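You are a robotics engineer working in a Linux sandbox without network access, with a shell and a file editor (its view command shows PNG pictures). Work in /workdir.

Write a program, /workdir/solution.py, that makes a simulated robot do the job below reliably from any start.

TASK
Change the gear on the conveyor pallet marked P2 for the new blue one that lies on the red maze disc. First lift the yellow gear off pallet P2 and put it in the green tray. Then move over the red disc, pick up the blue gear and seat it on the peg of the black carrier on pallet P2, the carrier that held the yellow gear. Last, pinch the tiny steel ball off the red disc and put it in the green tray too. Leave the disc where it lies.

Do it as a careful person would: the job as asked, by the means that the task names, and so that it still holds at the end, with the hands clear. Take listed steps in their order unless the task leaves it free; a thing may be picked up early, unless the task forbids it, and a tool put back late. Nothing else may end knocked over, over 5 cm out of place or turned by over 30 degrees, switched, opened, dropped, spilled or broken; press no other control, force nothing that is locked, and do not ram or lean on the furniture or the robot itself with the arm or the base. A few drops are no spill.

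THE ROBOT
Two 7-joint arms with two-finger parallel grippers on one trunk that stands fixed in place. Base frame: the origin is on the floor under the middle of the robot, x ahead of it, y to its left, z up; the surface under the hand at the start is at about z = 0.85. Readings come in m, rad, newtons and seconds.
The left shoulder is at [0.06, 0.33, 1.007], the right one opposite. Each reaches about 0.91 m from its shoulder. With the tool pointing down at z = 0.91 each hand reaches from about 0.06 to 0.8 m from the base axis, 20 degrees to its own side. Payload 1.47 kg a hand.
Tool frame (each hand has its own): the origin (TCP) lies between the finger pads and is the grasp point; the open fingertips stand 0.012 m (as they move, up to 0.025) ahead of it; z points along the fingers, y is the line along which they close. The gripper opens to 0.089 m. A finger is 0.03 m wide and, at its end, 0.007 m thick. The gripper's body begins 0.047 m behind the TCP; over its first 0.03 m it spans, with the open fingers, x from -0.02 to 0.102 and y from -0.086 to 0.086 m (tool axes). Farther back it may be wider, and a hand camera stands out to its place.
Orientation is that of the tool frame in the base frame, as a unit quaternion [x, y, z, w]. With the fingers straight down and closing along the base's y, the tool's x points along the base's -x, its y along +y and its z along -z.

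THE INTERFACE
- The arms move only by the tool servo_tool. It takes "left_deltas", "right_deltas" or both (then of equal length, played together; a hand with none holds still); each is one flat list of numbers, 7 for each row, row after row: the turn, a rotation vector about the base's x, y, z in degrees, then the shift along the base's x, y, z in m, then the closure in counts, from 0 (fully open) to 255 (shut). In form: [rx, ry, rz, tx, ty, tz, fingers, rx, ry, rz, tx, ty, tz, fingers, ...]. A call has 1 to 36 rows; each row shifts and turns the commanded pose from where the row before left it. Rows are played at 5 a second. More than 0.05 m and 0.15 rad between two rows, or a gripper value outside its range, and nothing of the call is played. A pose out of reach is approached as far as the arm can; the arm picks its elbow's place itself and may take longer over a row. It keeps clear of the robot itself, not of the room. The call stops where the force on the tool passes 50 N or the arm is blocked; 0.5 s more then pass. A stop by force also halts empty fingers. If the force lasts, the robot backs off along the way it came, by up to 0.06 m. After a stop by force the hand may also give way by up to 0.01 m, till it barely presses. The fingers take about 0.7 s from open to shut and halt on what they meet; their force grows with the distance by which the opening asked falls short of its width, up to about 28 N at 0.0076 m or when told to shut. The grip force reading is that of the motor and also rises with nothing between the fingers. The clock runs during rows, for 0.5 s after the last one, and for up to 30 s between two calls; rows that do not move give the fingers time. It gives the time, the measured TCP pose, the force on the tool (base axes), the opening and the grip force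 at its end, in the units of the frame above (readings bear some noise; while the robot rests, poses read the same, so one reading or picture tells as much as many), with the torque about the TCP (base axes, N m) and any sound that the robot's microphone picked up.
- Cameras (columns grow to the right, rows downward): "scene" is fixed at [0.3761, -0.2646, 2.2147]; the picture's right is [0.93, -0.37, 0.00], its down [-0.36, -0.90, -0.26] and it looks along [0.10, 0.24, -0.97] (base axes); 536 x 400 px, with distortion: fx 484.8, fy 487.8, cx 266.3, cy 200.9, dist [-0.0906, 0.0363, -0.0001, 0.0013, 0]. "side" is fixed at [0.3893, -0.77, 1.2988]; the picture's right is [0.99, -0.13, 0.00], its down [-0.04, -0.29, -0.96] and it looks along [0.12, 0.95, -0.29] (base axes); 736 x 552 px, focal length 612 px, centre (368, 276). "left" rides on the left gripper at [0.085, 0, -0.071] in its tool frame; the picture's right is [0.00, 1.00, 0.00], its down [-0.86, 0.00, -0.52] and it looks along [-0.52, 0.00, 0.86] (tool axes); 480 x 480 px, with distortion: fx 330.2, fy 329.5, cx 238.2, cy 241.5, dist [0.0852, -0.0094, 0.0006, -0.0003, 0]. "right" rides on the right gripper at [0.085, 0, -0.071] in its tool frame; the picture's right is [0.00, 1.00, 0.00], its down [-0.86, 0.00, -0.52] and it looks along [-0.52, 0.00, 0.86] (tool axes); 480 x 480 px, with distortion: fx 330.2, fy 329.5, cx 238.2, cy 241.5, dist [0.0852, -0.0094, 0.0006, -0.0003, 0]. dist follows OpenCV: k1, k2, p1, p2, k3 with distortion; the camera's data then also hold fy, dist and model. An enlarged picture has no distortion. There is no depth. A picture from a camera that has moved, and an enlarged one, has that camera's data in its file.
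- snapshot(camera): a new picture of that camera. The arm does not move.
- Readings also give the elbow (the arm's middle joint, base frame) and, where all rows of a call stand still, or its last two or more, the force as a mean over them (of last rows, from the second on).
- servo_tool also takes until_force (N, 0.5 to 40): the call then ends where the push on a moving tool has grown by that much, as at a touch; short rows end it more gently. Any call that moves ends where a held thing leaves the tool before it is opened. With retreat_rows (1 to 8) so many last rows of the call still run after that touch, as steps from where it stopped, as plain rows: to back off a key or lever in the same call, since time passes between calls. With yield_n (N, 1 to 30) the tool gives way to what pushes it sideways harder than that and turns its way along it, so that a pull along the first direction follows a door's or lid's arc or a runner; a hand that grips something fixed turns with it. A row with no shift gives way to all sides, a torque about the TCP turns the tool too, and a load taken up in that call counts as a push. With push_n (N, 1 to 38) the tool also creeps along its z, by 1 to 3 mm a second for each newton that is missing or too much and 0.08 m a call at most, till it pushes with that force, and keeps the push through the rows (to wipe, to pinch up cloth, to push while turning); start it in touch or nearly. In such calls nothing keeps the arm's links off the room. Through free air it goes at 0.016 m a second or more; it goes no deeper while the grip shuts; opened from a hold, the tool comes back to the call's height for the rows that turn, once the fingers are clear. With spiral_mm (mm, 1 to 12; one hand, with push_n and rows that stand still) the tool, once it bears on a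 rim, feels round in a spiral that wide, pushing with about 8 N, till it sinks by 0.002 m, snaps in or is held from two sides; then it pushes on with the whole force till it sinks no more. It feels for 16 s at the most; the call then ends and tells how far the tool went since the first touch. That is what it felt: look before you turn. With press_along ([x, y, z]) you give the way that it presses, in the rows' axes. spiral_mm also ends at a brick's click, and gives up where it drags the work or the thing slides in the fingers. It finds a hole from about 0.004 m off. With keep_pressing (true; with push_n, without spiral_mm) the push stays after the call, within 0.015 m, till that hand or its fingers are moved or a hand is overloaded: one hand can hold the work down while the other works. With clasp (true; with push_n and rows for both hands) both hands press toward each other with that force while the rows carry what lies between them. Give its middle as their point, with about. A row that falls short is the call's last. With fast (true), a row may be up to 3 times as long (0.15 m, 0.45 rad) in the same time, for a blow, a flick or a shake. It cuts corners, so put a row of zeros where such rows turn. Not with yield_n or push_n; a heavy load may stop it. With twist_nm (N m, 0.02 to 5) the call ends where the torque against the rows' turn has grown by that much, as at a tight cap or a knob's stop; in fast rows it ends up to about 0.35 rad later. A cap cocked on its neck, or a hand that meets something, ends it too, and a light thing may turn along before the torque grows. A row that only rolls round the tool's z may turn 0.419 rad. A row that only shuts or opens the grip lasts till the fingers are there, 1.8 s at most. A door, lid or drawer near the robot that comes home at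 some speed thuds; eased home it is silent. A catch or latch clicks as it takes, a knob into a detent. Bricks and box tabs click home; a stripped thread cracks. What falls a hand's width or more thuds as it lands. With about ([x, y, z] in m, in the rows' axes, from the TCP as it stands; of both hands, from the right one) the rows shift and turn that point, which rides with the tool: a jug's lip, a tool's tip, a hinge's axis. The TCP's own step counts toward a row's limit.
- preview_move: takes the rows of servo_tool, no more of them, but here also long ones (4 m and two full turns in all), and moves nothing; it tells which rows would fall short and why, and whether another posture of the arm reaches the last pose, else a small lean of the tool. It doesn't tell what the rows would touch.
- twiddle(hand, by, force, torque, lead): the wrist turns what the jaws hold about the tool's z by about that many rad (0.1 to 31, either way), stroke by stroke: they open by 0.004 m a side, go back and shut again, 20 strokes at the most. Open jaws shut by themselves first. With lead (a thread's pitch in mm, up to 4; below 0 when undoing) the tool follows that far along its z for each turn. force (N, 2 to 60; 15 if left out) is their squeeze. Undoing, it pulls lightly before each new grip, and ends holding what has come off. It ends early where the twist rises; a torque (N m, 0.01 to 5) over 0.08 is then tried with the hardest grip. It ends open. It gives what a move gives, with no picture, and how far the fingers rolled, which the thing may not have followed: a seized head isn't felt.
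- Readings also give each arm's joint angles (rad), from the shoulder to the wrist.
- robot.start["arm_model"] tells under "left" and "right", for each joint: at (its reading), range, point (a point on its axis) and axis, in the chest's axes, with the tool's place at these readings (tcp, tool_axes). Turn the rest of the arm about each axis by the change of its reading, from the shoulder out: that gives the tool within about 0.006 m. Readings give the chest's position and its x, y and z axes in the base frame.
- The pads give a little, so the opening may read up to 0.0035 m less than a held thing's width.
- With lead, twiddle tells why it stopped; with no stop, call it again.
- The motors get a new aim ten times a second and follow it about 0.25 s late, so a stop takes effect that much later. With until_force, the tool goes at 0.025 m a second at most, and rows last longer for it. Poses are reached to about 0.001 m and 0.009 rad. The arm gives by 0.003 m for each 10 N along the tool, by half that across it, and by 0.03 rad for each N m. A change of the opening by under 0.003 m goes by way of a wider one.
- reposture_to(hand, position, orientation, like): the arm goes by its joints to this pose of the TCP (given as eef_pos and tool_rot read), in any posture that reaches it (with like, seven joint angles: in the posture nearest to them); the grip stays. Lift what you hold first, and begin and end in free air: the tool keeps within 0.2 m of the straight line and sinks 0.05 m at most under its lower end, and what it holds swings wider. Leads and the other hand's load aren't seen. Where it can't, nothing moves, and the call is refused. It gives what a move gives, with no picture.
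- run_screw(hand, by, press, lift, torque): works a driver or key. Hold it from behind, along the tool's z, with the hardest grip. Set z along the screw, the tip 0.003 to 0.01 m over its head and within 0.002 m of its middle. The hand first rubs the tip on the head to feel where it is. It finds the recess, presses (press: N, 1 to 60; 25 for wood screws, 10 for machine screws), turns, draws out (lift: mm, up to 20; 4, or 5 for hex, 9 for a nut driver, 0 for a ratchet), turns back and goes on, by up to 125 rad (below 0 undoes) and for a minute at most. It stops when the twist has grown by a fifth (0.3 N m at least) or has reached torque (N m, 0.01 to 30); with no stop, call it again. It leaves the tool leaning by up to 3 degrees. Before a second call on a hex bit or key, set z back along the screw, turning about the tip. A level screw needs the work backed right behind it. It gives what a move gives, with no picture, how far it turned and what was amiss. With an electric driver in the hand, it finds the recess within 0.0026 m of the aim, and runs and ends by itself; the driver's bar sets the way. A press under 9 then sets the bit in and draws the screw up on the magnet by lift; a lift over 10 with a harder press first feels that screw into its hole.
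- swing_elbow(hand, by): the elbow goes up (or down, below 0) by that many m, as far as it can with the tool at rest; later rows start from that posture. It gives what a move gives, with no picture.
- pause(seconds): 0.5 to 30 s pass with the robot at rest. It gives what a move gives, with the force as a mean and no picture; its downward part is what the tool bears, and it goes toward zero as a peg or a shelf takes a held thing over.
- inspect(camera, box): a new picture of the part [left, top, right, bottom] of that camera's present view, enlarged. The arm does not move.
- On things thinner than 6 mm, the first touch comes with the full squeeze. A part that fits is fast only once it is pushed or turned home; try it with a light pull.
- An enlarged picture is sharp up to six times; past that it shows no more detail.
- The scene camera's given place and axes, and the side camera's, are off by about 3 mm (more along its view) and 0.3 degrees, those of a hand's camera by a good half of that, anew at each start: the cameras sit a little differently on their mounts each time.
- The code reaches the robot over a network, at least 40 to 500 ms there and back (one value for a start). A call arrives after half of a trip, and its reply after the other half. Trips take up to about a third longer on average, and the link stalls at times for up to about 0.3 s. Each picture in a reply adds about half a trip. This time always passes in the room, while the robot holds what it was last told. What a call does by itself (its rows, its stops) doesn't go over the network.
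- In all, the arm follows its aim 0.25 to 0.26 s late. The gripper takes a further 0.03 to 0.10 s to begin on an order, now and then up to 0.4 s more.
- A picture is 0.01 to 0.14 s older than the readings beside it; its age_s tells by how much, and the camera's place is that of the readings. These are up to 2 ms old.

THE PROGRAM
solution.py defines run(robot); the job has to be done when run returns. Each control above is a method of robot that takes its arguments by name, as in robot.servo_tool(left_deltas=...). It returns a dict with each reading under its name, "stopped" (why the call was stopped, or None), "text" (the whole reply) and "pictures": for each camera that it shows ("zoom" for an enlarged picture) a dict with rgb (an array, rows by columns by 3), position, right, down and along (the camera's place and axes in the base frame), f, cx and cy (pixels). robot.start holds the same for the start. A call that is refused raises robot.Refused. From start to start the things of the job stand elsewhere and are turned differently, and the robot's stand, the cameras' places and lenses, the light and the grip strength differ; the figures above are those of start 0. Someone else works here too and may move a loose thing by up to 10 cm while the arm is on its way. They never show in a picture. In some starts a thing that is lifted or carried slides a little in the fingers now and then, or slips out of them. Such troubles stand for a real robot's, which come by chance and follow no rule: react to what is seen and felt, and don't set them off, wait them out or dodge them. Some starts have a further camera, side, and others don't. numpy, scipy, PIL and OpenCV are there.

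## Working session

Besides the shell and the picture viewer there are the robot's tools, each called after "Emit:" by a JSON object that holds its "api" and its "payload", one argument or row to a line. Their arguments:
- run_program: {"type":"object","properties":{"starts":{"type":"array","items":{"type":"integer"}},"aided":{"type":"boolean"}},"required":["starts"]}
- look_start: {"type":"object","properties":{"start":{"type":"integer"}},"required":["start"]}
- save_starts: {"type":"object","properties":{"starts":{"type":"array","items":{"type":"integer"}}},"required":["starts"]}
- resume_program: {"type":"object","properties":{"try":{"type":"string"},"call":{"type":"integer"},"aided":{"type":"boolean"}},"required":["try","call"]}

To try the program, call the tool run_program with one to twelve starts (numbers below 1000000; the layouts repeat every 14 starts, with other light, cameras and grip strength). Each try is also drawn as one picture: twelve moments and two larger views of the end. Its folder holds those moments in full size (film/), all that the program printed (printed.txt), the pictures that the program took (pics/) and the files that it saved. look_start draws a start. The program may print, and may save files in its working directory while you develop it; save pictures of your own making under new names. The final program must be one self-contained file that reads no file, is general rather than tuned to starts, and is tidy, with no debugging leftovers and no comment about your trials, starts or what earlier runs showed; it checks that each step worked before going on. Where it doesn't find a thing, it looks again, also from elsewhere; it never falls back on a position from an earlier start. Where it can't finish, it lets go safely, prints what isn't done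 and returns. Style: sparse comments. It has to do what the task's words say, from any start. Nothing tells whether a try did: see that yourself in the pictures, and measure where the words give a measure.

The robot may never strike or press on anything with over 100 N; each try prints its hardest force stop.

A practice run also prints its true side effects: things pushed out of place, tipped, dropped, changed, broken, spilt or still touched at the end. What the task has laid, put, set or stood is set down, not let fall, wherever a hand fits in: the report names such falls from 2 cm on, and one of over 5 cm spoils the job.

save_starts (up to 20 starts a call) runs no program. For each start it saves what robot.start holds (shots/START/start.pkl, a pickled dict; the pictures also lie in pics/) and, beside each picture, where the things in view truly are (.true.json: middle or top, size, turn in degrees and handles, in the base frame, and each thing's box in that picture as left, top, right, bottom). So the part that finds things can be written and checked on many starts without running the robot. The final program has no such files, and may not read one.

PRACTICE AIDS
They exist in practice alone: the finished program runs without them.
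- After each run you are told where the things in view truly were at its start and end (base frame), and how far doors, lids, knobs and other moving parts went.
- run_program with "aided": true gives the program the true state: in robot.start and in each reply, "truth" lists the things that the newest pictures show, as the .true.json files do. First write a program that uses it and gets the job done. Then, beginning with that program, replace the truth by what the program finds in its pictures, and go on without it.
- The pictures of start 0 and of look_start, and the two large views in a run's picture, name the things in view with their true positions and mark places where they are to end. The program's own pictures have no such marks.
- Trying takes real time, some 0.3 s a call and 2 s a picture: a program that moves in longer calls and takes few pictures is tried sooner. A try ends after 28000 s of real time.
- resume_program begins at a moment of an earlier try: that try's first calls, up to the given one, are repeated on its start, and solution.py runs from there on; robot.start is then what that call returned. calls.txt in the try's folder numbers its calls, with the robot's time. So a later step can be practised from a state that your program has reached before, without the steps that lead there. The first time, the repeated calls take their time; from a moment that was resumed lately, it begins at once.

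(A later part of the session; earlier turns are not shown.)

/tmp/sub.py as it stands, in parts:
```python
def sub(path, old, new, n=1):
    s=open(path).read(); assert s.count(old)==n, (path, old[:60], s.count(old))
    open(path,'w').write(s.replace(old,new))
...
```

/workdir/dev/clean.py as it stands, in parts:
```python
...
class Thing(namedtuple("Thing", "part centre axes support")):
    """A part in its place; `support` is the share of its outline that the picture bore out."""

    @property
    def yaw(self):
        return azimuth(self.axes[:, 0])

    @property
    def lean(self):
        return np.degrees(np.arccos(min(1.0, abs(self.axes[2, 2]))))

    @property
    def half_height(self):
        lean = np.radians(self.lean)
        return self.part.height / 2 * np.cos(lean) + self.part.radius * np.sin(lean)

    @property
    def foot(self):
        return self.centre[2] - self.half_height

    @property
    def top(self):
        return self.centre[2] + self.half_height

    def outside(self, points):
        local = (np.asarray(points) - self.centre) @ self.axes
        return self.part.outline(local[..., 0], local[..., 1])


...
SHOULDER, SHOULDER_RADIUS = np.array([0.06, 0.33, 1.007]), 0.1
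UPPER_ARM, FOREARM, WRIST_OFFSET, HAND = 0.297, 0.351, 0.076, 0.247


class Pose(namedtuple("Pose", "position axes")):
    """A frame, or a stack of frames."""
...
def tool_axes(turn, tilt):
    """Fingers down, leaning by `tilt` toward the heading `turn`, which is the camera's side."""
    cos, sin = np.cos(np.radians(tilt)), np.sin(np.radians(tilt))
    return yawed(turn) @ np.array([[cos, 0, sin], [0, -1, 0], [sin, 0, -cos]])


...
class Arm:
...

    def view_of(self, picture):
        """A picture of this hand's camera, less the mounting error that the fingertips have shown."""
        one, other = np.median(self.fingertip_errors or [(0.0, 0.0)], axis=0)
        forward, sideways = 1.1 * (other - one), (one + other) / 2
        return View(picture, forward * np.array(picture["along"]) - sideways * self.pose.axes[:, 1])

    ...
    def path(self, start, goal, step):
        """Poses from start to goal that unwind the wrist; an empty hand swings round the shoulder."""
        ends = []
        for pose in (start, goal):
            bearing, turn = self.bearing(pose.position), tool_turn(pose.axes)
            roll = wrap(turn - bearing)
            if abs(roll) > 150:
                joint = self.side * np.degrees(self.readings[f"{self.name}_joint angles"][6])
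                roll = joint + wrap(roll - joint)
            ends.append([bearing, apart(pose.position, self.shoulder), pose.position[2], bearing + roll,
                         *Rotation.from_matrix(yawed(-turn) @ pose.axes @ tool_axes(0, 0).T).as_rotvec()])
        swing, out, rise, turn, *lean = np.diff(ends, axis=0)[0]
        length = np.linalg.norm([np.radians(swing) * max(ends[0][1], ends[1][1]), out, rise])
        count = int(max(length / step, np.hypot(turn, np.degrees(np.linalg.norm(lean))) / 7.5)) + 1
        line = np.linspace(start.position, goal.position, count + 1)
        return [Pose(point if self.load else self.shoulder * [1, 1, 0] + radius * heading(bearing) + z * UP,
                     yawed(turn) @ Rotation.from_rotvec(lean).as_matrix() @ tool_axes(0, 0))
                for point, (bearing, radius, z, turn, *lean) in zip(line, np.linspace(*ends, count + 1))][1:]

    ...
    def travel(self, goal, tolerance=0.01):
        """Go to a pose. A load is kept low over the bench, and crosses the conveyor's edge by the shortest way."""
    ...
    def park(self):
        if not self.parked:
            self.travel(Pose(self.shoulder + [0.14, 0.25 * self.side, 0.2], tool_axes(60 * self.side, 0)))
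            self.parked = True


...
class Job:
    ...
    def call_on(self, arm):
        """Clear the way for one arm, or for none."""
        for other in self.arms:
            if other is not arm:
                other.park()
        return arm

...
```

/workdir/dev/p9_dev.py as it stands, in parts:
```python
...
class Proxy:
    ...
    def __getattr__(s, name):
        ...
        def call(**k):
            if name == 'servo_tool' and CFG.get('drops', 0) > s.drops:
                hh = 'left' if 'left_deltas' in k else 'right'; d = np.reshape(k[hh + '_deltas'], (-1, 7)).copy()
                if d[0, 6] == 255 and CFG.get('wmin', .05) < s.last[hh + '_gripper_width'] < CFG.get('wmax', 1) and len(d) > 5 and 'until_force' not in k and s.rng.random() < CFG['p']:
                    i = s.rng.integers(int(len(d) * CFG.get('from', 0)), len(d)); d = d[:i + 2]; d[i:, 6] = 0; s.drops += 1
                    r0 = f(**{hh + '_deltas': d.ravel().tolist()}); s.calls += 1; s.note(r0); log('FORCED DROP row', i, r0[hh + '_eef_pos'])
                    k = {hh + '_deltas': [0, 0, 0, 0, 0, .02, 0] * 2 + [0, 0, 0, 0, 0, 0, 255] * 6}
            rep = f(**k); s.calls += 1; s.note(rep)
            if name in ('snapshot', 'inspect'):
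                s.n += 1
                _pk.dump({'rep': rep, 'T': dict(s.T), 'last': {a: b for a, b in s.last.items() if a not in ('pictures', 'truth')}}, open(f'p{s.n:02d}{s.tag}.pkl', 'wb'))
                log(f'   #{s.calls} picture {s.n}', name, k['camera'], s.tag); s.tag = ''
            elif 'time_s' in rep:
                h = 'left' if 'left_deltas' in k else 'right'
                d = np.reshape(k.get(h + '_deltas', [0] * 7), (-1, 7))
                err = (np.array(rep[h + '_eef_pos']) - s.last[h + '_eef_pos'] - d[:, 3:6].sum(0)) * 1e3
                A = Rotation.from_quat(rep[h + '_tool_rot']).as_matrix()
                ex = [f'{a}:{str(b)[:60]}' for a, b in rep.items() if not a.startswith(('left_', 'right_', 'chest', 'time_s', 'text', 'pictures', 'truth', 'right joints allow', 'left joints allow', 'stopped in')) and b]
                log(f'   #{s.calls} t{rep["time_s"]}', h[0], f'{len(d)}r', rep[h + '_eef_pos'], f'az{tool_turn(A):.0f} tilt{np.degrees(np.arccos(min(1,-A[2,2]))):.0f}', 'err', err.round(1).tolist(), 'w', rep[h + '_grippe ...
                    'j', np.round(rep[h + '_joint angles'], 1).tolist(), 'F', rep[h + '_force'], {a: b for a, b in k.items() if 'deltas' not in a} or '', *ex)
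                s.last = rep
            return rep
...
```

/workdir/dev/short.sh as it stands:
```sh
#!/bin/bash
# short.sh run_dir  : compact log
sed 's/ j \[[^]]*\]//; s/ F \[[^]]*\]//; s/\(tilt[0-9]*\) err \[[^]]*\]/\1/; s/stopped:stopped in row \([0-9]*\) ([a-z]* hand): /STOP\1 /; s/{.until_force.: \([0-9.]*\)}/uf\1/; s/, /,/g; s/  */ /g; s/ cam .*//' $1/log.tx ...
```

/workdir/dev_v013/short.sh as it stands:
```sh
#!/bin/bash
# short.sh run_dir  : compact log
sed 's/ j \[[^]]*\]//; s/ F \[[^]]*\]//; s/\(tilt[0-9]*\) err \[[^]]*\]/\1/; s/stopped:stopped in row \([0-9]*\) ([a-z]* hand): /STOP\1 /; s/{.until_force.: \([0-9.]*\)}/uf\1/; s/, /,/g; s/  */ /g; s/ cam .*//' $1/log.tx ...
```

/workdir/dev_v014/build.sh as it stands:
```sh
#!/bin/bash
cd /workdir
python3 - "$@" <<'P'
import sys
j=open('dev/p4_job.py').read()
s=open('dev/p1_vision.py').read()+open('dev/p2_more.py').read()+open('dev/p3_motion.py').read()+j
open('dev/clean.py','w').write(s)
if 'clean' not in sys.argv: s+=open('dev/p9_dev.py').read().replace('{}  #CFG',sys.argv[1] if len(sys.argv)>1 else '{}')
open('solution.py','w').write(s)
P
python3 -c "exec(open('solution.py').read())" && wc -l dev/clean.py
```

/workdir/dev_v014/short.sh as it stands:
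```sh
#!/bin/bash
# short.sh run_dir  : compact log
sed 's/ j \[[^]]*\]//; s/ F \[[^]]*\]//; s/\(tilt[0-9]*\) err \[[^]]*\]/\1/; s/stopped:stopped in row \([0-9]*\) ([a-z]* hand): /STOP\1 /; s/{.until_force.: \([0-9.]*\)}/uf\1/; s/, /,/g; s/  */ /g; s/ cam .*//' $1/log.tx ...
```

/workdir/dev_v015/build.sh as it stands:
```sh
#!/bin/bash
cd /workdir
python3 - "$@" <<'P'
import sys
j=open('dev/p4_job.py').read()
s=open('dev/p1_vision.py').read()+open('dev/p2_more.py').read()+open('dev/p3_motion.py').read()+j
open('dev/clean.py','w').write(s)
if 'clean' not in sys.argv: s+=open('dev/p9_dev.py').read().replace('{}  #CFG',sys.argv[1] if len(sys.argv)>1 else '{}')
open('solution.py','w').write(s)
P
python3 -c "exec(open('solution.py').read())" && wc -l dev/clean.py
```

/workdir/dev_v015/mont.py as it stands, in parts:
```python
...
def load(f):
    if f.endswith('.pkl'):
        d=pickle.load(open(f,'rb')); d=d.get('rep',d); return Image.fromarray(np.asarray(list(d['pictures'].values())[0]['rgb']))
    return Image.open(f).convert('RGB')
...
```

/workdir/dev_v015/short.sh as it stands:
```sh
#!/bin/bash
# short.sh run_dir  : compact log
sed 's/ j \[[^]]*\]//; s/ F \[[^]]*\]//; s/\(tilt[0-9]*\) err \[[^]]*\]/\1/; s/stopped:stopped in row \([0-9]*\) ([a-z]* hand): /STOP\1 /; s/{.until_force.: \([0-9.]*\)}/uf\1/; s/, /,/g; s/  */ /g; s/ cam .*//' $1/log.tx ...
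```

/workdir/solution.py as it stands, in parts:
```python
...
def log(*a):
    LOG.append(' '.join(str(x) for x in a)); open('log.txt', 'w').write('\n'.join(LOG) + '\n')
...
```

```bash
cd /workdir && dev/short.sh runs/036_start2 | awk '/MISPLACED conv/{n++} n>=2' | head -70 | cut -c1-200; grep -n "t2[0-9][0-9]\|t3[0-9][0-9]" runs/036_start2/log.txt | tail -75 | head -40 | cut -c1-330
```

```text
MISPLACED conv [ 0.609 -0.197 0.95 ]
 #123 t276.5 r 8r [0.609,-0.1978,1.0022] az14 tilt30 w 0.083 uf20
 #124 t279.0 r 9r [0.5655,-0.2064,0.9709] az13 tilt28 w 0.083 
 #125 t280.0 r 1r [0.5655,-0.2063,0.971] az13 tilt28 w 0.0887 
 see blue gear True [0.61,-0.182,0.869] err [1.1,-0.1,1.4] yaw -1 lean 0.0 sup 0.90 0.2s
 #127 t281.8 r 1r [0.5655,-0.2063,0.971] az13 tilt28 w 0.0 
 #128 t284.3 r 8r [0.5281,-0.184,0.8894] az0 tilt54 w 0.0 
 truth 12-tooth gear [0.626,-0.183,0.868] tilt 0
 #129 t286.9 r 10r [0.5654,-0.1829,0.8911] az0 tilt54 w 0.0 uf12
 #130 t288.4 r 4r [0.527,-0.1821,0.8922] az1 tilt54 w 0.0 
 #131 t290.8 r 9r [0.5272,-0.1824,0.9308] az0 tilt54 w 0.0 uf20
SHOVED
TROUBLE misplaced
 #132 t291.8 r 1r [0.5273,-0.1819,0.9307] az0 tilt54 w 0.016 
 #133 t294.1 r 7r [0.3969,-0.0885,1.0898] az36 tilt28 w 0.016 
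 #134 t295.4 r 1r [0.3968,-0.0882,1.09] az36 tilt28 w 0.0891 
 see red disc True [0.441,-0.06,0.862] err [1.1,-0.2,0.0] yaw 5 lean 0.0 sup 0.94 0.0s
 #136 t297.9 r 8r [0.5717,-0.1911,0.9711] az15 tilt28 w 0.0891 
 see blue gear True [0.628,-0.182,0.87] err [2.0,0.7,1.5] yaw -1 lean 0.0 sup 0.94 0.1s
 #138 t303.3 r 21r [0.2615,-0.5744,1.1751] az-50 tilt4 w 0.0891 right hand out of reach,approached as far as the arm can:row 18 (r
TROUBLE the right hand fell short
 #139 t308.3 r 18r [0.4008,-0.0921,1.0872] az35 tilt28 w 0.0891 
 see red disc True [0.442,-0.061,0.862] err [1.5,-0.8,0.0] yaw 5 lean 0.0 sup 0.89 0.0s
 #141 t311.2 r 10r [0.5863,-0.195,0.9732] az15 tilt28 w 0.0891 
 see blue gear True [0.628,-0.182,0.869] err [1.9,0.8,1.3] yaw 29 lean 0.0 sup 0.91 0.1s
 #143 t316.4 r 24r [0.2704,-0.5754,1.1779] az-49 tilt4 w 0.0891 right hand out of reach,approached as far as the arm can:row 21 (r
TROUBLE the right hand fell short
 #144 t320.5 r 17r [0.4021,-0.086,1.0895] az35 tilt28 w 0.0891 
 see red disc True [0.442,-0.061,0.862] err [1.9,-1.0,0.0] yaw 5 lean 0.0 sup 0.89 0.0s
 #146 t323.3 r 10r [0.5859,-0.1949,0.9738] az15 tilt28 w 0.0891 
 see blue gear True [0.628,-0.182,0.87] err [2.1,0.7,1.6] yaw 29 lean 0.0 sup 0.89 0.1s
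 #148 t328.7 r 24r [0.2706,-0.5732,1.1787] az-49 tilt5 w 0.0891 right hand out of reach,approached as far as the arm can:row 21 (r
TROUBLE the right hand fell short
 #149 t332.7 r 17r [0.4032,-0.0919,1.0912] az35 tilt28 w 0.0891 
 see red disc True [0.442,-0.06,0.862] err [2.0,0.4,0.0] yaw 5 lean 0.0 sup 0.89 0.0s
 #151 t335.6 r 10r [0.5837,-0.1882,0.9695] az15 tilt28 w 0.0891 
 see blue gear True [0.628,-0.182,0.87] err [1.9,0.8,1.7] yaw 29 lean 0.0 sup 0.89 0.1s
 #153 t340.7 r 24r [0.2782,-0.5791,1.18] az-48 tilt5 w 0.0891 right hand out of reach,approached as far as the arm can:row 20 (row
TROUBLE the right hand fell short
 #154 t344.8 r 17r [0.4007,-0.0819,1.0853] az35 tilt28 w 0.0891 
 see red disc True [0.441,-0.061,0.862] err [1.1,-0.8,0.0] yaw 5 lean 0.0 sup 0.94 0.0s
 #156 t347.8 r 11r [0.5858,-0.1926,0.9755] az15 tilt28 w 0.0891 
 see blue gear True [0.628,-0.182,0.87] err [1.8,0.9,1.6] yaw 59 lean 0.0 sup 0.91 0.1s
 #158 t353.2 r 24r [0.2702,-0.5803,1.1807] az-49 tilt5 w 0.0891 right hand out of reach,approached as far as the arm can:row 21 (r
TROUBLE the right hand fell short
 #159 t357.2 r 17r [0.405,-0.0867,1.0938] az35 tilt28 w 0.0891 
 see red disc True [0.441,-0.059,0.862] err [1.4,1.2,0.0] yaw 5 lean 0.0 sup 0.89 0.0s
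 #161 t360.1 r 10r [0.5816,-0.1939,0.9709] az15 tilt28 w 0.0891 
 see blue gear True [0.628,-0.182,0.87] err [2.1,1.0,1.5] yaw 59 lean 0.0 sup 0.88 0.1s
 #163 t365.4 r 24r [0.2717,-0.5754,1.1785] az-49 tilt5 w 0.0891 right hand out of reach,approached as far as the arm can:row 21 (r
TROUBLE the right hand fell short
 #164 t369.4 r 17r [0.4072,-0.0867,1.0874] az35 tilt28 w 0.0891 
 see red disc True [0.441,-0.06,0.862] err [0.9,-0.2,0.0] yaw 5 lean 0.0 sup 0.89 0.0s
 #166 t372.3 r 10r [0.5811,-0.194,0.9724] az15 tilt28 w 0.0891 
 see blue gear True [0.628,-0.182,0.87] err [2.0,1.0,1.7] yaw 59 lean 0.0 sup 0.87 0.1s
 #168 t377.6 r 24r [0.2709,-0.5724,1.1785] az-49 tilt4 w 0.0891 right hand out of reach,approached as far as the arm can:row 21 (r
TROUBLE the right hand fell short
 #169 t381.6 r 17r [0.4052,-0.0896,1.086] az35 tilt28 w 0.0891 
 see red disc True [0.442,-0.061,0.862] err [1.7,-0.9,0.0] yaw 5 lean 0.0 sup 0.89 0.0s
 #171 t384.5 r 10r [0.5847,-0.193,0.9748] az15 tilt28 w 0.0891 
 see blue gear True [0.628,-0.182,0.87] err [2.1,0.8,1.8] yaw 59 lean 0.0 sup 0.90 0.1s
 #173 t389.8 r 24r [0.2684,-0.5768,1.1779] az-49 tilt4 w 0.0891 right hand out of reach,approached as far as the arm can:row 21 (r
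TROUBLE the right hand fell short
 #174 t393.9 r 17r [0.3997,-0.0882,1.0918] az35 tilt28 w 0.0891 
 see red disc True [0.44,-0.059,0.862] err [0.5,1.2,0.0] yaw 5 lean 0.0 sup 0.94 0.0s
 #176 t397.0 r 11r [0.5873,-0.1956,0.9709] az14 tilt28 w 0.0891 
 see blue gear True [0.628,-0.182,0.87] err [1.9,0.8,1.8] yaw 89 lean 0.0 sup 0.90 0.1s
 #178 t402.0 r 24r [0.2776,-0.5748,1.1804] az-48 tilt5 w 0.0891 right hand out of reach,approached as far as the arm can:row 20 (r
TROUBLE the right hand fell short
 #179 t406.1 r 17r [0.3982,-0.0875,1.0879] az35 tilt28 w 0.0891 
129:   #85 t203.8 r 35r [0.1982, -0.5739, 1.2005] az-60 tilt0 err [-1.8, 6.1, -6.5] w 0.0887 j [-0.2, -0.7, -0.5, 1.8, -0.3, 1.9, 0.4] F [1.0, -0.3, 0.7] 
130:   #86 t208.4 l 20r [0.5031, 0.2298, 0.9405] az31 tilt12 err [1.7, -0.6, 3.7] w 0.0888 j [0.1, -0.1, 0.2, 2.3, -0.2, 0.8, 0.9] F [-0.9, 0.0, 0.3] 
133:   #88 t210.2 l 4r [0.5022, 0.2292, 0.9241] az30 tilt12 err [-0.4, -0.0, -3.1] w 0.0888 j [0.1, -0.1, 0.2, 2.3, -0.2, 0.8, 0.9] F [0.1, 0.4, 0.5] {'until_force': 6}
134:   #89 t211.5 l 3r [0.5008, 0.2297, 0.9153] az30 tilt12 err [-1.8, 0.5, 0.1] w 0.0888 j [0.1, -0.1, 0.2, 2.3, -0.2, 0.7, 1.0] F [0.5, 0.2, 0.6] {'until_force': 6}
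137:   #91 t213.8 l 1r [0.5021, 0.2285, 0.9158] az30 tilt12 err [-0.4, -0.6, 0.4] w 0.0888 j [0.1, -0.1, 0.2, 2.3, -0.2, 0.8, 1.0] F [-0.3, -0.6, 0.2] 
138:   #92 t216.4 l 10r [0.504, 0.2309, 0.8772] az31 tilt12 err [1.5, 1.8, -0.2] w 0.0888 j [0.1, -0.0, 0.2, 2.4, -0.2, 0.7, 1.0] F [-0.4, 0.3, -0.1] {'until_force': 6}
139:   #93 t218.0 l 1r [0.504, 0.2308, 0.8776] az31 tilt12 err [0.0, -0.1, 0.4] w 0.0823 j [0.1, -0.0, 0.2, 2.4, -0.2, 0.6, 1.0] F [-0.7, 0.3, 0.5] 
141:   #94 t220.1 l 7r [0.5029, 0.2306, 0.9075] az31 tilt12 err [-1.1, -0.2, -0.1] w 0.0823 j [0.1, -0.1, 0.2, 2.3, -0.2, 0.7, 0.9] F [0.2, -0.5, -0.6] {'until_force': 20}
145:   #96 t225.2 l 6r [0.4996, 0.2405, 0.9735] az40 tilt12 err [-1.4, -1.7, -0.5] w 0.0823 j [0.1, -0.2, 0.2, 2.2, -0.2, 1.0, 1.1] F [0.8, 0.3, -1.3] 
150:   #98 t232.4 l 18r [0.5028, 0.2443, 0.9042] az40 tilt12 err [1.8, 2.1, 0.2] w 0.0823 j [0.1, -0.1, 0.2, 2.3, -0.2, 0.8, 1.1] F [0.4, -0.1, -1.2] {'until_force': 6}
152:   #99 t233.8 l 4r [0.5012, 0.2411, 0.8917] az40 tilt11 err [0.2, -1.1, -0.3] w 0.0823 j [0.1, -0.0, 0.2, 2.3, -0.2, 0.7, 1.1] F [-0.4, -0.4, -0.5] {'until_force': 6}
154:   #100 t236.1 l 12r [0.5025, 0.2429, 0.878] az40 tilt11 err [1.5, 0.7, 16.0] w 0.0823 j [0.1, -0.0, 0.2, 2.4, -0.3, 0.7, 1.1] F [-0.5, -0.2, 0.3] {'until_force': 3.5} stopped:stopped in row 8 (left hand): the force on the tool changed 
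155:   #101 t237.1 l 1r [0.5025, 0.2429, 0.878] az40 tilt11 err [0.0, 0.0, 0.0] w 0.0889 j [0.1, -0.0, 0.2, 2.4, -0.3, 0.7, 1.1] F [0.0, 0.4, -0.7] 
156:   #102 t239.3 l 8r [0.5011, 0.2416, 0.9152] az40 tilt11 err [-1.4, -1.3, 0.2] w 0.0889 j [0.1, -0.1, 0.2, 2.3, -0.2, 0.8, 1.1] F [0.2, 0.0, -0.1] {'until_force': 20}
157:   #103 t242.2 l 11r [0.4564, 0.2497, 0.9898] az-11 tilt28 err [-0.3, -0.3, -0.9] w 0.0889 j [0.3, -0.6, -0.1, 2.7, -0.1, 0.5, 0.1] F [-0.1, -0.9, -0.2] 
160:   #105 t245.2 l 10r [0.4064, -0.0236, 1.0888] az-46 tilt28 err [1.1, 1.2, -0.7] w 0.0889 j [0.7, -0.3, 0.1, 2.2, 0.1, 0.8, -0.0] F [0.1, 0.0, 0.0] 
163:   #107 t246.8 l 4r [0.4269, -0.0216, 0.9947] az-44 tilt28 err [1.1, 0.7, 0.6] w 0.0889 j [0.6, -0.2, 0.1, 2.3, 0.0, 0.5, -0.0] F [0.4, 0.2, -0.8] 
167:   #109 t253.0 l 26r [0.1975, 0.5784, 1.2071] az60 tilt0 err [-2.5, -1.6, 0.1] w 0.0889 j [-0.2, -0.6, -0.4, 1.8, -0.3, 1.9, 0.3] F [0.1, -0.6, 0.0] 
168:   #110 t258.2 r 23r [0.4604, -0.0597, 0.9623] az15 tilt30 err [-0.3, 0.9, -1.2] w 0.0887 j [0.4, -0.2, 0.2, 2.5, -0.3, 0.4, 0.7] F [1.0, -0.2, 0.3] 
171:   #112 t259.5 r 2r [0.4623, -0.0594, 0.9559] az15 tilt30 err [0.3, 0.1, -0.0] w 0.0887 j [0.4, -0.2, 0.2, 2.5, -0.3, 0.4, 0.6] F [0.2, 0.5, 0.3] {'until_force': 6}
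172:   #113 t260.8 r 3r [0.4634, -0.0603, 0.944] az15 tilt30 err [1.4, -0.8, 0.1] w 0.0887 j [0.3, -0.2, 0.3, 2.5, -0.4, 0.3, 0.7] F [-0.6, 0.6, -0.7] {'until_force': 6}
175:   #115 t262.1 r 1r [0.4634, -0.0602, 0.9442] az15 tilt30 err [0.0, 0.1, 0.2] w 0.0834 j [0.3, -0.2, 0.3, 2.5, -0.4, 0.3, 0.7] F [0.6, 0.5, -0.8] 
176:   #116 t262.9 r 1r [0.4613, -0.0599, 0.9431] az15 tilt30 err [-0.7, -0.5, -0.3] w 0.0834 j [0.3, -0.2, 0.3, 2.5, -0.4, 0.3, 0.7] F [0.6, -0.8, 0.0] 
177:   #117 t265.6 r 10r [0.4618, -0.0576, 0.9052] az15 tilt30 err [-0.2, 1.8, -0.2] w 0.0834 j [0.3, -0.1, 0.3, 2.5, -0.6, 0.3, 0.9] F [0.8, 0.1, 0.4] {'until_force': 6}
178:   #118 t267.1 r 1r [0.4616, -0.0576, 0.9054] az15 tilt30 err [-0.2, 0.0, 0.2] w 0.0668 j [0.3, -0.1, 0.3, 2.5, -0.6, 0.3, 0.9] F [-0.1, -0.2, -0.4] 
180:   #119 t269.1 r 7r [0.4617, -0.0575, 0.9344] az15 tilt30 err [0.1, 0.1, -1.0] w 0.0668 j [0.3, -0.2, 0.3, 2.5, -0.4, 0.3, 0.7] F [-0.4, 0.8, -0.6] {'until_force': 20}
185:   #121 t273.1 r 15r [0.6084, -0.1984, 0.9626] az14 tilt30 err [-1.1, -1.4, 0.6] w 0.0668 j [0.3, 0.0, -0.1, 2.2, 0.0, 0.4, -0.0] F [0.6, -0.1, -0.1] 
187:   #122 t274.3 r 1r [0.6086, -0.1984, 0.9629] az14 tilt30 err [0.2, 0.0, 0.3] w 0.083 j [0.3, 0.0, -0.1, 2.2, 0.0, 0.4, -0.0] F [0.4, 0.6, -0.4] 
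189:   #123 t276.5 r 8r [0.609, -0.1978, 1.0022] az14 tilt30 err [0.4, 0.6, -0.7] w 0.083 j [0.3, -0.0, -0.1, 2.2, 0.0, 0.5, -0.0] F [-0.1, 0.2, 0.0] {'until_force': 20}
190:   #124 t279.0 r 9r [0.5655, -0.2064, 0.9709] az13 tilt28 err [0.1, 1.1, 0.8] w 0.083 j [0.3, -0.1, -0.1, 2.3, -0.0, 0.4, 0.0] F [0.7, 0.4, -0.4] 
191:   #125 t280.0 r 1r [0.5655, -0.2063, 0.971] az13 tilt28 err [0.0, 0.1, 0.1] w 0.0887 j [0.3, -0.1, -0.1, 2.3, -0.0, 0.4, 0.0] F [0.7, -0.8, -0.6] 
194:   #127 t281.8 r 1r [0.5655, -0.2063, 0.971] az13 tilt28 err [0.0, 0.0, 0.0] w 0.0 j [0.3, -0.1, -0.1, 2.3, -0.0, 0.4, 0.0] F [0.6, 0.1, 0.1] 
195:   #128 t284.3 r 8r [0.5281, -0.184, 0.8894] az0 tilt54 err [1.4, -1.6, -1.2] w 0.0 j [-0.3, -0.0, 0.7, 2.5, -2.3, 0.3, 2.5] F [0.4, 0.9, 0.5] 
197:   #129 t286.9 r 10r [0.5654, -0.1829, 0.8911] az0 tilt54 err [-1.3, -0.7, 0.5] w 0.0 j [-0.3, 0.1, 0.6, 2.4, -2.3, 0.4, 2.4] F [0.0, 0.5, 0.2] {'until_force': 12}
198:   #130 t288.4 r 4r [0.527, -0.1821, 0.8922] az1 tilt54 err [0.3, 0.3, 1.6] w 0.0 j [-0.3, -0.0, 0.7, 2.5, -2.3, 0.3, 2.6] F [0.3, -1.0, 0.4] 
199:   #131 t290.8 r 9r [0.5272, -0.1824, 0.9308] az0 tilt54 err [0.2, -0.3, -1.4] w 0.0 j [-0.4, -0.2, 0.6, 2.5, -2.2, 0.2, 2.4] F [-0.3, 0.3, 0.6] {'until_force': 20}
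202:   #132 t291.8 r 1r [0.5273, -0.1819, 0.9307] az0 tilt54 err [0.1, 0.5, -0.1] w 0.016 j [-0.4, -0.2, 0.6, 2.5, -2.2, 0.2, 2.4] F [-0.5, -0.6, 1.0] 
203:   #133 t294.1 r 7r [0.3969, -0.0885, 1.0898] az36 tilt28 err [-2.8, -1.8, 0.3] w 0.016 j [-1.1, -0.6, 1.1, 1.9, -2.3, -1.2, 2.4] F [0.0, -0.5, 0.3] 
204:   #134 t295.4 r 1r [0.3968, -0.0882, 1.09] az36 tilt28 err [-0.1, 0.3, 0.2] w 0.0891 j [-1.1, -0.6, 1.1, 1.9, -2.3, -1.2, 2.4] F [0.5, 0.5, 0.8] 
207:   #136 t297.9 r 8r [0.5717, -0.1911, 0.9711] az15 tilt28 err [5.3, 2.7, 0.1] w 0.0891 j [-2.0, -0.7, 1.7, 1.8, -2.1, -1.0, 2.3] F [-0.1, -0.6, 0.5] 
```

```bash
cd /workdir && grep -n "#13[6-9] \|#14[1-4] \|#19[0-9] t\|#200" runs/036_start2/log.txt | cut -c1-420; python3 - <<'P'
import pickle,numpy as np
s=pickle.load(open('/workdir/shots/0/start.pkl','rb'))
for h in ('left','right'):
    m=s['arm_model'][h]
    print(h, m.keys() if isinstance(m,dict) else type(m))
    print(m)
P
grep -l "fell short" runs/0[2-3]*/printed.txt runs/0[2-3]*/log.txt 2>/dev/null; cat runs/032_start106/printed.txt runs/032_start111/printed.txt runs/032_start101/printed.txt
```

```text
207:   #136 t297.9 r 8r [0.5717, -0.1911, 0.9711] az15 tilt28 err [5.3, 2.7, 0.1] w 0.0891 j [-2.0, -0.7, 1.7, 1.8, -2.1, -1.0, 2.3] F [-0.1, -0.6, 0.5] 
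208:   #137 picture 32 snapshot right 
210:   #138 t303.3 r 21r [0.2615, -0.5744, 1.1751] az-50 tilt4 err [61.5, 5.6, -31.9] w 0.0891 j [-2.3, -0.1, 1.3, 1.4, -3.0, -1.7, 3.0] F [0.9, -0.2, 0.7]  right hand out of reach, approached as far as the arm can:row 18 (row 18: joint 5, 6, 7 at its end (1 is at the should
212:   #139 t308.3 r 18r [0.4008, -0.0921, 1.0872] az35 tilt28 err [-1.5, -4.4, -2.3] w 0.0891 j [-1.1, -0.6, 1.1, 1.9, -2.3, -1.2, 2.4] F [0.3, 0.2, -0.1] 
215:   #141 t311.2 r 10r [0.5863, -0.195, 0.9732] az15 tilt28 err [2.1, -1.3, 2.1] w 0.0891 j [-2.0, -0.7, 1.7, 1.7, -2.1, -1.0, 2.3] F [0.7, -0.2, -0.2] 
216:   #142 picture 34 snapshot right 
218:   #143 t316.4 r 24r [0.2704, -0.5754, 1.1779] az-49 tilt4 err [70.4, 4.6, -29.1] w 0.0891 j [-2.5, -0.1, 1.6, 1.4, -3.1, -1.7, 3.0] F [-0.3, -0.5, 0.0]  right hand out of reach, approached as far as the arm can:row 21 (row 21: joint 5, 6, 7 at its end (1 is at the should
220:   #144 t320.5 r 17r [0.4021, -0.086, 1.0895] az35 tilt28 err [-0.6, 2.2, -0.0] w 0.0891 j [-1.1, -0.6, 1.1, 1.9, -2.3, -1.2, 2.4] F [-0.3, 0.1, 0.2] 
294:   #190 t427.9 r 3r [0.2665, -0.5759, 1.1816] az-50 tilt5 err [66.5, 4.1, -25.4] w 0.0891 j [-2.4, -0.1, 1.4, 1.4, -3.0, -1.7, 3.0] F [-0.8, -0.1, -0.4]  right hand out of reach, approached as far as the arm can:row 1 (row 1: joint 5, 6, 7 at its end (1 is at the shoulder
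296:   #191 t428.7 r 3r [0.2635, -0.5761, 1.1817] az-50 tilt5 err [63.5, 3.9, -25.3] w 0.0891 j [-2.3, -0.1, 1.3, 1.4, -3.1, -1.7, 3.0] F [0.4, 0.0, 0.5]  right hand out of reach, approached as far as the arm can:row 1 (row 1: joint 5, 6, 7 at its end (1 is at the shoulder
298:   #192 t429.6 r 3r [0.2596, -0.5756, 1.1817] az-51 tilt5 err [59.6, 4.4, -25.3] w 0.0891 j [-2.2, -0.1, 1.2, 1.4, -3.0, -1.7, 3.0] F [-0.5, -0.1, 0.4]  right hand out of reach, approached as far as the arm can:row 1 (row 1: joint 5, 6, 7 at its end (1 is at the shoulder
300:   #193 t430.4 r 3r [0.2556, -0.5759, 1.1816] az-52 tilt5 err [55.6, 4.1, -25.4] w 0.0891 j [-2.1, -0.1, 1.1, 1.4, -3.1, -1.6, 3.1] F [-0.4, 0.1, -0.5]  right hand out of reach, approached as far as the arm can:row 1 (row 1: joint 5, 6, 7 at its end (1 is at the shoulder
302:   #194 t431.2 r 3r [0.2535, -0.5768, 1.1817] az-52 tilt5 err [53.5, 3.2, -25.3] w 0.0891 j [-2.1, -0.1, 1.1, 1.4, -3.1, -1.6, 3.1] F [0.5, 0.0, 0.2]  right hand out of reach, approached as far as the arm can:row 1 (row 1: joint 5, 6, 7 at its end (1 is at the shoulder
304:   #195 t432.0 r 3r [0.2502, -0.5767, 1.1815] az-53 tilt5 err [50.2, 3.3, -25.5] w 0.0891 j [-2.1, -0.1, 1.0, 1.5, -3.0, -1.6, 3.0] F [-0.1, -0.6, -0.8]  right hand out of reach, approached as far as the arm can:row 1 (row 1: joint 5, 6, 7 at its end (1 is at the shoulder
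306:   #196 t432.9 r 3r [0.2479, -0.577, 1.1815] az-53 tilt5 err [47.9, 3.0, -25.5] w 0.0891 j [-2.0, -0.1, 1.0, 1.5, -3.0, -1.6, 3.0] F [0.3, 0.0, -0.9]  right hand out of reach, approached as far as the arm can:row 1 (row 1: joint 5, 6, 7 at its end (1 is at the shoulder
308:   #197 t433.7 r 3r [0.2461, -0.5767, 1.1817] az-53 tilt5 err [46.1, 3.3, -25.3] w 0.0891 j [-2.0, -0.1, 1.0, 1.5, -3.0, -1.7, 3.0] F [0.8, 0.4, -0.1]  right hand out of reach, approached as far as the arm can:row 1 (row 1: joint 5, 6, 7 at its end (1 is at the shoulder
310:   #198 t434.5 r 3r [0.2439, -0.5765, 1.1818] az-54 tilt5 err [43.9, 3.5, -25.2] w 0.0891 j [-1.9, -0.1, 0.9, 1.5, -3.0, -1.7, 3.1] F [0.0, 0.1, 0.7]  right hand out of reach, approached as far as the arm can:row 1 (row 1: joint 5, 6, 7 at its end (1 is at the shoulder
312:   #199 t435.4 r 3r [0.2413, -0.5766, 1.1819] az-54 tilt4 err [41.3, 3.4, -25.1] w 0.0891 j [-1.9, -0.1, 0.9, 1.5, -3.1, -1.7, 3.1] F [0.1, 0.5, -0.3]  right hand out of reach, approached as far as the arm can:row 1 (row 1: joint 5, 6, 7 at its end (1 is at the shoulder
314:   #200 t436.2 r 3r [0.2402, -0.5766, 1.1819] az-54 tilt4 err [40.2, 3.4, -25.1] w 0.0891 j [-1.9, -0.1, 0.9, 1.5, -3.1, -1.7, 3.1] F [-0.9, -0.2, 0.3]  right hand out of reach, approached as far as the arm can:row 1 (row 1: joint 5, 6, 7 at its end (1 is at the shoulder
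left dict_keys(['at', 'range', 'point', 'axis', 'slides', 'tcp', 'tool_axes'])
{'at': [1.0458, -0.26965, -0.37874, 1.44513, -0.10594, 1.94569, -2.50123], 'range': [[-3.05433, 3.05433], [-2.02458, 2.05949], [-3.05433, 3.05433], [-0.05236, 3.15905], [-3.05433, 3.05433], [-1.65806, 3.10669], [-3.05433, 3.05433]], 'point': [[0.06, 0.33, 0.0], [0.06, 0.33, 0.0], [0.0209, 0.3975, 0.2824], [0.0612, 0.3666, 0.2954], [0.299, 0.1996, 0.4926], [0.299, 0.1996, 0.4926], [0.36, 0.1541, 0.3956]], 'axis': [[0.0, 0.0, -1.0], [0.8653, 0.5013, 0.0], [0.1335, -0.2305, -0.9639], [0.6253, 0.7741, -0.0985], [-0.7461, 0.5561, -0.3663], [0.5976, 0.8018, 0.0], [0.0, 0.0001, 1.0]], 'slides': [False, False, False, False, False, False, False], 'tcp': [0.36, 0.1541, 0.2458], 'tool_axes': [[-1.0, 0.0002, 0.0], [0.0002, 1.0, -0.0001], [0.0, -0.0001, -1.0]]}
right dict_keys(['at', 'range', 'point', 'axis', 'slides', 'tcp', 'tool_axes'])
{'at': [1.14424, -0.52482, -0.43511, 1.89962, -0.21537, 1.72194, -2.41239], 'range': [[-3.05433, 3.05433], [-2.02458, 2.05949], [-3.05433, 3.05433], [-0.05236, 3.15905], [-3.05433, 3.05433], [-1.65806, 3.10669], [-3.05433, 3.05433]], 'point': [[0.06, -0.33, 0.0], [0.06, -0.33, 0.0], [-0.0007, -0.4637, 0.2536], [0.0364, -0.4353, 0.2774], [0.2915, -0.2297, 0.4038], [0.2915, -0.2297, 0.4038], [0.3482, -0.1791, 0.3068]], 'axis': [[0.0, 0.0, 1.0], [-0.9104, 0.4137, 0.0], [-0.2073, -0.4562, 0.8654], [-0.6747, 0.7073, 0.2112], [0.7374, 0.6584, 0.1506], [-0.666, 0.7459, -0.0001], [0.0001, 0.0, -1.0]], 'slides': [False, False, False, False, False, False, False], 'tcp': [0.3483, -0.1791, 0.157], 'tool_axes': [[-1.0, 0.0003, -0.0001], [0.0003, 1.0, 0.0], [0.0001, 0.0, -1.0]]}
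runs/032_start106/printed.txt
runs/036_start2/printed.txt
runs/036_start2/log.txt
Setback: the right hand fell short
Setback: no hand can get a view of the place
Setback: the yellow gear slipped out of the left hand
```

```bash
cd /workdir && python3 - <<'P'
import re,glob,numpy as np
# joint statistics over natural aided runs
rows=[]
for f in sorted(glob.glob('runs/0[23]*/log.txt')):
    J={'l':[], 'r':[]}
    for l in open(f):
        m=re.match(r'\s+#(\d+) t([\d.]+) ([lr]) .* j \[(.*?)\]',l)
        if m: J[m[3]].append([float(x) for x in m[4].split(',')])
    for h in 'lr':
        if J[h]:
            a=np.array(J[h])
            if a[:,5].min()<0.05 or abs(a[:,4]).max()>1.7 or abs(a[:,2]).max()>1.5: print(f,h,a.min(0),a.max(0),'last',a[-1])
            rows.append(a)
a=np.vstack(rows); print(len(rows), np.percentile(a,[0,1,50,99,100],axis=0))
P
```

```text
runs/029_start12/log.txt r [-0.4 -0.8 -2.8  1.2 -2.4  0.3 -0.8] [ 2.8  1.1 -0.   2.8  1.   2.1  2.5] last [ 1.5  0.6 -2.8  1.8  0.2  1.9 -0.3]
runs/029_start3/log.txt r [-0.8 -0.7 -2.8  1.1 -2.1  0.2 -1.7] [2.9 0.7 0.4 2.3 1.1 1.9 2.5] last [ 1.5  0.6 -2.8  1.8  0.2  1.9 -0.3]
runs/033_start109/log.txt l [-0.7 -1.3 -2.2  1.3 -1.2  0.4 -2.3] [3.1 0.7 0.7 2.7 0.9 2.1 1.8] last [ 0.5 -0.9 -0.6  1.7 -0.6  2.1  0.8]
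runs/036_start2/log.txt r [-2.8 -0.7 -0.5  1.  -3.1 -1.7 -1.1] [0.9 0.7 1.9 2.8 0.5 1.9 3.1] last [-1.9 -0.1  0.9  1.5 -3.1 -1.7  3.1]
runs/036_start7/log.txt r [-0.3 -0.9 -2.8  1.  -0.9 -0.6 -0.9] [2.8 0.9 0.2 2.7 0.9 2.1 1.3] last [ 0.3 -0.8 -0.6  1.8 -0.5  2.1  0.7]
80 [[-2.8 -1.5 -2.8  0.9 -3.1 -1.7 -2.3]
 [-1.9 -1.2 -2.1  1.  -2.3 -1.2 -1.4]
 [ 0.4 -0.1 -0.1  1.9  0.   0.9  0. ]
 [ 2.9  0.8  1.1  2.8  0.7  1.9  2.4]
 [ 3.1  1.1  1.9  2.9  1.1  2.1  3.1]]
```

```bash
cd /workdir && cat > solution.py <<'P'
import numpy as np
def run(robot):
    s=robot.start
    print(s['right_eef_pos'], s['right_joint angles'])
    from scipy.spatial.transform import Rotation
    c,si=np.cos(np.radians(-60)),np.sin(np.radians(-60))
    A=np.array([[c,-si,0],[si,c,0],[0,0,1]])@np.diag([1,-1,-1])
    try:
        r=robot.reposture_to(hand='right',position=[0.2,-0.58,1.207],orientation=Rotation.from_matrix(A).as_quat().tolist(),like=[-0.2,-0.6,-0.4,1.8,-0.3,1.9,0.3])
        print(r['text'])
    except robot.Refused as e: print('refused',e)
P
```

```text
(no output)
```

Emit:
{"api": "resume_program", "payload": {
  "try": "runs/036_start2",
  "call": 138,
  "aided": true
}}

```text
start 2: the program ran to its end; ended at 302 s after 1 calls; force stops 0; side effects: gear yellow was dropped, not set down; 9-tooth gear was let fall 8 cm into its place; picture: runs/037_start2/film.png
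truly, at the start (base frame, m): 9-tooth gear middle [0.733, -0.144, 1.026], turned -73.0 degrees; good tray top [0.486, 0.235, 0.854], turned -30.0 degrees; 12-tooth gear middle [0.46, -0.06, 0.892], turned -90.0 degrees; carrier top [0.732, -0.143, 1.008], turned -90.0 degrees; steel ball middle [0.447, -0.115, 0.878], turned -112.0 degrees; maze disc middle [0.44, -0.06, 0.862], turned -90.0 degrees; passed-parts tray middle [0.486, 0.235, 0.885], turned -30.0 degrees; gear carrier middle [0.732, -0.143, 1.015], turned -90.0 degrees; conveyor pallet middle [0.732, -0.143, 0.995], turned -90.0 degrees
truly, at the end (base frame, m): 9-tooth gear middle [0.604, -0.23, 0.868], turned -86.0 degrees; good tray top [0.491, 0.227, 0.854], turned -30.0 degrees; 12-tooth gear middle [0.631, -0.205, 0.905], turned -94.0 degrees; carrier top [0.732, -0.143, 1.008], turned -90.0 degrees; start button middle [0.352, -0.607, 0.918], slid to -0.0 (shut 0.0, open 0.004); stop button middle [0.352, -0.663, 0.918], slid to -0.0 (shut 0.0, open 0.004); jog button middle [0.352, -0.719, 0.918], slid to -0.0 (shut 0.0, open 0.004); mode switch middle [0.428, -0.612, 0.924], turned to 0.0 degrees (shut 0.0, open 90.0); loading stop switch middle [0.428, -0.678, 0.924], turned to 0.0 degrees (shut 0.0, open 90.0); check button middle [0.352, -0.775, 0.918], slid to -0.0 (shut 0.0, open 0.004); inspection stop switch middle [0.428, -0.744, 0.924], turned to 0.0 degrees (shut 0.0, open 90.0); reset button middle [0.352, -0.831, 0.918], slid to -0.0 (shut 0.0, open 0.004); ring light switch middle [0.428, -0.81, 0.924], turned to 0.0 degrees (shut 0.0, open 90.0); 10-tooth gear middle [0.36, 0.8, 0.868], turned 90.0 degrees
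truly, parts that move: start button slides from 0 (shut) to 4 (open) mm: -0 at the start, -0 to -0 on the way, -0 at the end; stop button slides from 0 (shut) to 4 (open) mm: -0 at the start, -0 to -0 on the way, -0 at the end; jog button slides from 0 (shut) to 4 (open) mm: -0 at the start, -0 to -0 on the way, -0 at the end; mode switch turns from 0 (shut) to 90 (open) degrees: 0 at the start, 0 to 0 on the way, 0 at the end; loading stop switch turns from 0 (shut) to 90 (open) degrees: 0 at the start, 0 to 0 on the way, 0 at the end; check button slides from 0 (shut) to 4 (open) mm: -0 at the start, -0 to -0 on the way, -0 at the end; inspection stop switch turns from 0 (shut) to 90 (open) degrees: 0 at the start, 0 to 0 on the way, 0 at the end; reset button slides from 0 (shut) to 4 (open) mm: -0 at the start, -0 to -0 on the way, -0 at the end
[0.1957, -0.58, 1.208] [-0.204, -0.632, -0.475, 1.792, -0.281, 1.918, 0.351]
time_s: 302.0
left_eef_pos: [0.1995, 0.5808, 1.2112]
left_tool_rot: [0.867, 0.498, -0.001, -0.002]
left_force: [0.6, 0.2, 0.0]
left_moment: [-0.02, 0.02, 0.03]
left_gripper_width: 0.0887
left_grasp_force: 0.1
left_joint angles: [-0.244, -0.609, -0.449, 1.784, -0.271, 1.908, 0.333]
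left_elbow: [-0.0696, 0.3231, 1.2731]
right_eef_pos: [0.1997, -0.5798, 1.2072]
right_tool_rot: [0.867, -0.498, -0.001, -0.001]
right_force: [0.4, 0.1, -0.4]
right_moment: [0.03, 0.01, 0.0]
right_gripper_width: 0.0887
right_grasp_force: 0.1
right_joint angles: [-0.232, -0.621, -0.454, 1.801, -0.272, 1.904, 0.344]
right_elbow: [-0.0727, -0.3208, 1.2747]
chest position: [-0.0001, -0.0001, 1.0069]
chest axes: [[1.0, 0.0, 0.0], [0.0, 1.0, 0.0001], [0.0, -0.0001, 1.0]]
```

```bash
cd /workdir && cat > solution.py <<'P'
import numpy as np
from scipy.spatial.transform import Rotation
def axes(turn,tilt=0):
    c,si=np.cos(np.radians(turn)),np.sin(np.radians(turn)); ct,st=np.cos(np.radians(tilt)),np.sin(np.radians(tilt))
    return Rotation.from_matrix(np.array([[c,-si,0],[si,c,0],[0,0,1]])@np.array([[ct,0,st],[0,-1,0],[st,0,-ct]])).as_quat().tolist()
def run(robot):
    REST=[-0.2,-0.6,-0.45,1.8,-0.3,1.9,0.35]
    def go(h,p,q,like):
        try:
            r=robot.reposture_to(hand=h,position=p,orientation=q,like=like)
            print(h,r['time_s'],r[h+'_eef_pos'],r[h+'_joint angles'],r[h+'_elbow'],r['stopped'], [l for l in r['text'].split('\n') if not l.startswith(('left_','right_','chest','time'))])
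        except robot.Refused as e: print('refused',e)
    for h,s in (('right',-1),('left',1)):
        go(h,[0.2,0.58*s,1.207],axes(60*s),REST)
        go(h,[0.2615,0.5744*s,1.1751],axes(50*s,4),[-2.3, -0.1, 1.3, 1.4, -3.0, -1.65, 3.0])
        go(h,[0.2,0.58*s,1.207],axes(60*s),REST)
        go(h,[0.2,0.58*s,1.207],axes(60*s),[ 1.5,0.6,-2.8,1.8,0.2,1.9,-0.3])
        go(h,[0.2,0.58*s,1.207],axes(60*s),REST)
P
```

```text
(no output)
```

Emit:
{"api": "run_program", "payload": {
  "starts": [2],
  "aided": true
}}

```text
start 2: the program ran to its end; ended at 48 s after 10 calls; force stops 0; side effects: none; picture: runs/038_start2/film.png
truly, at the start (base frame, m): 9-tooth gear middle [0.733, -0.144, 1.026], turned -73.0 degrees; good tray top [0.486, 0.235, 0.854], turned -30.0 degrees; 12-tooth gear middle [0.46, -0.06, 0.892], turned -90.0 degrees; carrier top [0.732, -0.143, 1.008], turned -90.0 degrees; steel ball middle [0.447, -0.115, 0.878], turned -112.0 degrees; maze disc middle [0.44, -0.06, 0.862], turned -90.0 degrees; passed-parts tray middle [0.486, 0.235, 0.885], turned -30.0 degrees; gear carrier middle [0.732, -0.143, 1.015], turned -90.0 degrees; conveyor pallet middle [0.732, -0.143, 0.995], turned -90.0 degrees
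truly, at the end (base frame, m): 9-tooth gear middle [0.733, -0.144, 1.026], turned -73.0 degrees; good tray top [0.486, 0.235, 0.854], turned -30.0 degrees; 12-tooth gear middle [0.46, -0.06, 0.892], turned -90.0 degrees; carrier top [0.732, -0.143, 1.008], turned -90.0 degrees; start button middle [0.352, -0.607, 0.918], slid to -0.0 (shut 0.0, open 0.004); stop button middle [0.352, -0.663, 0.918], slid to -0.0 (shut 0.0, open 0.004); jog button middle [0.352, -0.719, 0.918], slid to -0.0 (shut 0.0, open 0.004); mode switch middle [0.428, -0.612, 0.924], turned to 0.0 degrees (shut 0.0, open 90.0); loading stop switch middle [0.428, -0.678, 0.924], turned to 0.0 degrees (shut 0.0, open 90.0); check button middle [0.352, -0.775, 0.918], slid to -0.0 (shut 0.0, open 0.004); inspection stop switch middle [0.428, -0.744, 0.924], turned to 0.0 degrees (shut 0.0, open 90.0); reset button middle [0.352, -0.831, 0.918], slid to -0.0 (shut 0.0, open 0.004); ring light switch middle [0.428, -0.81, 0.924], turned to 0.0 degrees (shut 0.0, open 90.0); 10-tooth gear middle [0.36, 0.8, 0.868], turned 90.0 degrees
truly, parts that move: start button slides from 0 (shut) to 4 (open) mm: -0 at the start, -0 to -0 on the way, -0 at the end; stop button slides from 0 (shut) to 4 (open) mm: -0 at the start, -0 to -0 on the way, -0 at the end; jog button slides from 0 (shut) to 4 (open) mm: -0 at the start, -0 to -0 on the way, -0 at the end; mode switch turns from 0 (shut) to 90 (open) degrees: 0 at the start, 0 to 0 on the way, 0 at the end; loading stop switch turns from 0 (shut) to 90 (open) degrees: 0 at the start, 0 to 0 on the way, 0 at the end; check button slides from 0 (shut) to 4 (open) mm: -0 at the start, -0 to -0 on the way, -0 at the end; inspection stop switch turns from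 0 (shut) to 90 (open) degrees: 0 at the start, 0 to 0 on the way, 0 at the end; reset button slides from 0 (shut) to 4 (open) mm: -0 at the start, -0 to -0 on the way, -0 at the end
right 4.0 [0.1997, -0.5795, 1.2067] [-0.241, -0.621, -0.45, 1.805, -0.269, 1.899, 0.342] [-0.0738, -0.3205, 1.2726] None []
right 10.0 [0.261, -0.5749, 1.1752] [-2.279, -0.07, 1.304, 1.443, -3.065, -1.649, 3.047] [0.1038, -0.3566, 1.3013] None []
right 17.3 [0.1996, -0.5795, 1.2064] [-0.236, -0.623, -0.449, 1.806, -0.276, 1.899, 0.346] [-0.0732, -0.3211, 1.2732] None []
right 21.1 [0.1996, -0.5801, 1.2073] [1.382, 0.585, -2.747, 1.803, 0.223, 1.885, -0.311] [0.1009, -0.2138, 1.2771] None []
right 24.9 [0.1999, -0.58, 1.2071] [-0.232, -0.62, -0.456, 1.799, -0.271, 1.902, 0.346] [-0.0722, -0.3224, 1.2706] None []
left 28.8 [0.1998, 0.5797, 1.2063] [-0.237, -0.625, -0.452, 1.808, -0.271, 1.897, 0.349] [-0.0753, 0.3217, 1.2738] None []
left 34.2 [0.2616, 0.5745, 1.1751] [-2.279, -0.08, 1.292, 1.447, -3.054, -1.646, 3.04] [0.1048, 0.3569, 1.3012] None []
left 41.1 [0.1999, 0.5801, 1.2067] [-0.248, -0.616, -0.447, 1.803, -0.267, 1.899, 0.339] [-0.0734, 0.3199, 1.2723] None []
left 44.6 [0.2002, 0.5799, 1.2065] [1.384, 0.59, -2.747, 1.808, 0.223, 1.881, -0.309] [0.1027, 0.2119, 1.2742] None []
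left 48.3 [0.2001, 0.5801, 1.207] [-0.236, -0.623, -0.452, 1.805, -0.269, 1.897, 0.349] [-0.0744, 0.3194, 1.2714] None []
```

```bash
cd /workdir && python3 - <<'P'
exec(open('/tmp/sub.py').read())
sub(m,'''UPPER_ARM, FOREARM, WRIST_OFFSET, HAND = 0.297, 0.351, 0.076, 0.247
''','''UPPER_ARM, FOREARM, WRIST_OFFSET, HAND = 0.297, 0.351, 0.076, 0.247
REST_POSTURE = [-0.25, -0.6, -0.45, 1.8, -0.25, 1.9, 0.35]
''')
sub(m,'''    def view_of(self, picture):
''','''    @property
    def joints(self):
        return np.array(self.readings[f"{self.name}_joint angles"])

    @property
    def twisted(self):
        """Whether the wrist has flipped over, or the arm is rolled nearly to a joint's end."""
        return self.joints[5] < 0 or np.abs(self.joints[[0, 2, 4]]).max() > 2.7

    def view_of(self, picture):
''')
sub(m,'''np.degrees(self.readings[f"{self.name}_joint angles"][6])''','''np.degrees(self.joints[6])''')
sub(m,'''        if not self.parked:
            self.travel(Pose(self.shoulder + [0.14, 0.25 * self.side, 0.2], tool_axes(60 * self.side, 0)))
            self.parked = True
''','''        """Go out to the side, and there undo any twist of the arm."""
        if self.parked:
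            return
        rest = Pose(self.shoulder + [0.14, 0.25 * self.side, 0.2], tool_axes(60 * self.side, 0))
        self.travel(rest, 0.2)
        self.parked = True
        if np.abs(self.joints - REST_POSTURE).max() > 1.5:
            orientation = Rotation.from_matrix(rest.axes).as_quat().tolist()
            self.readings.update(self.robot.reposture_to(hand=self.name, position=rest.position.tolist(),
                                                         orientation=orientation, like=REST_POSTURE))
''')
sub(j,'''            if other is not arm:
                other.park()
''','''            if other is not arm or (arm.twisted and not arm.load):
                other.park()
''')
sub(h,'''            elif 'time_s' in rep:
                h = 'left' if 'left_deltas' in k else 'right'
''','''            elif 'time_s' in rep:
                h = k.get('hand') or ('left' if 'left_deltas' in k else 'right')
                if name == 'reposture_to': log('REPOSTURE'); print('reposture'); k = {}
''')
P
dev/build.sh "{'place':{'y':['conv'],'b':['conv']},'shove':0.103}"; awk 'length>120{print FILENAME": "FNR}' dev/clean.py
```

```text
1386 dev/clean.py
```

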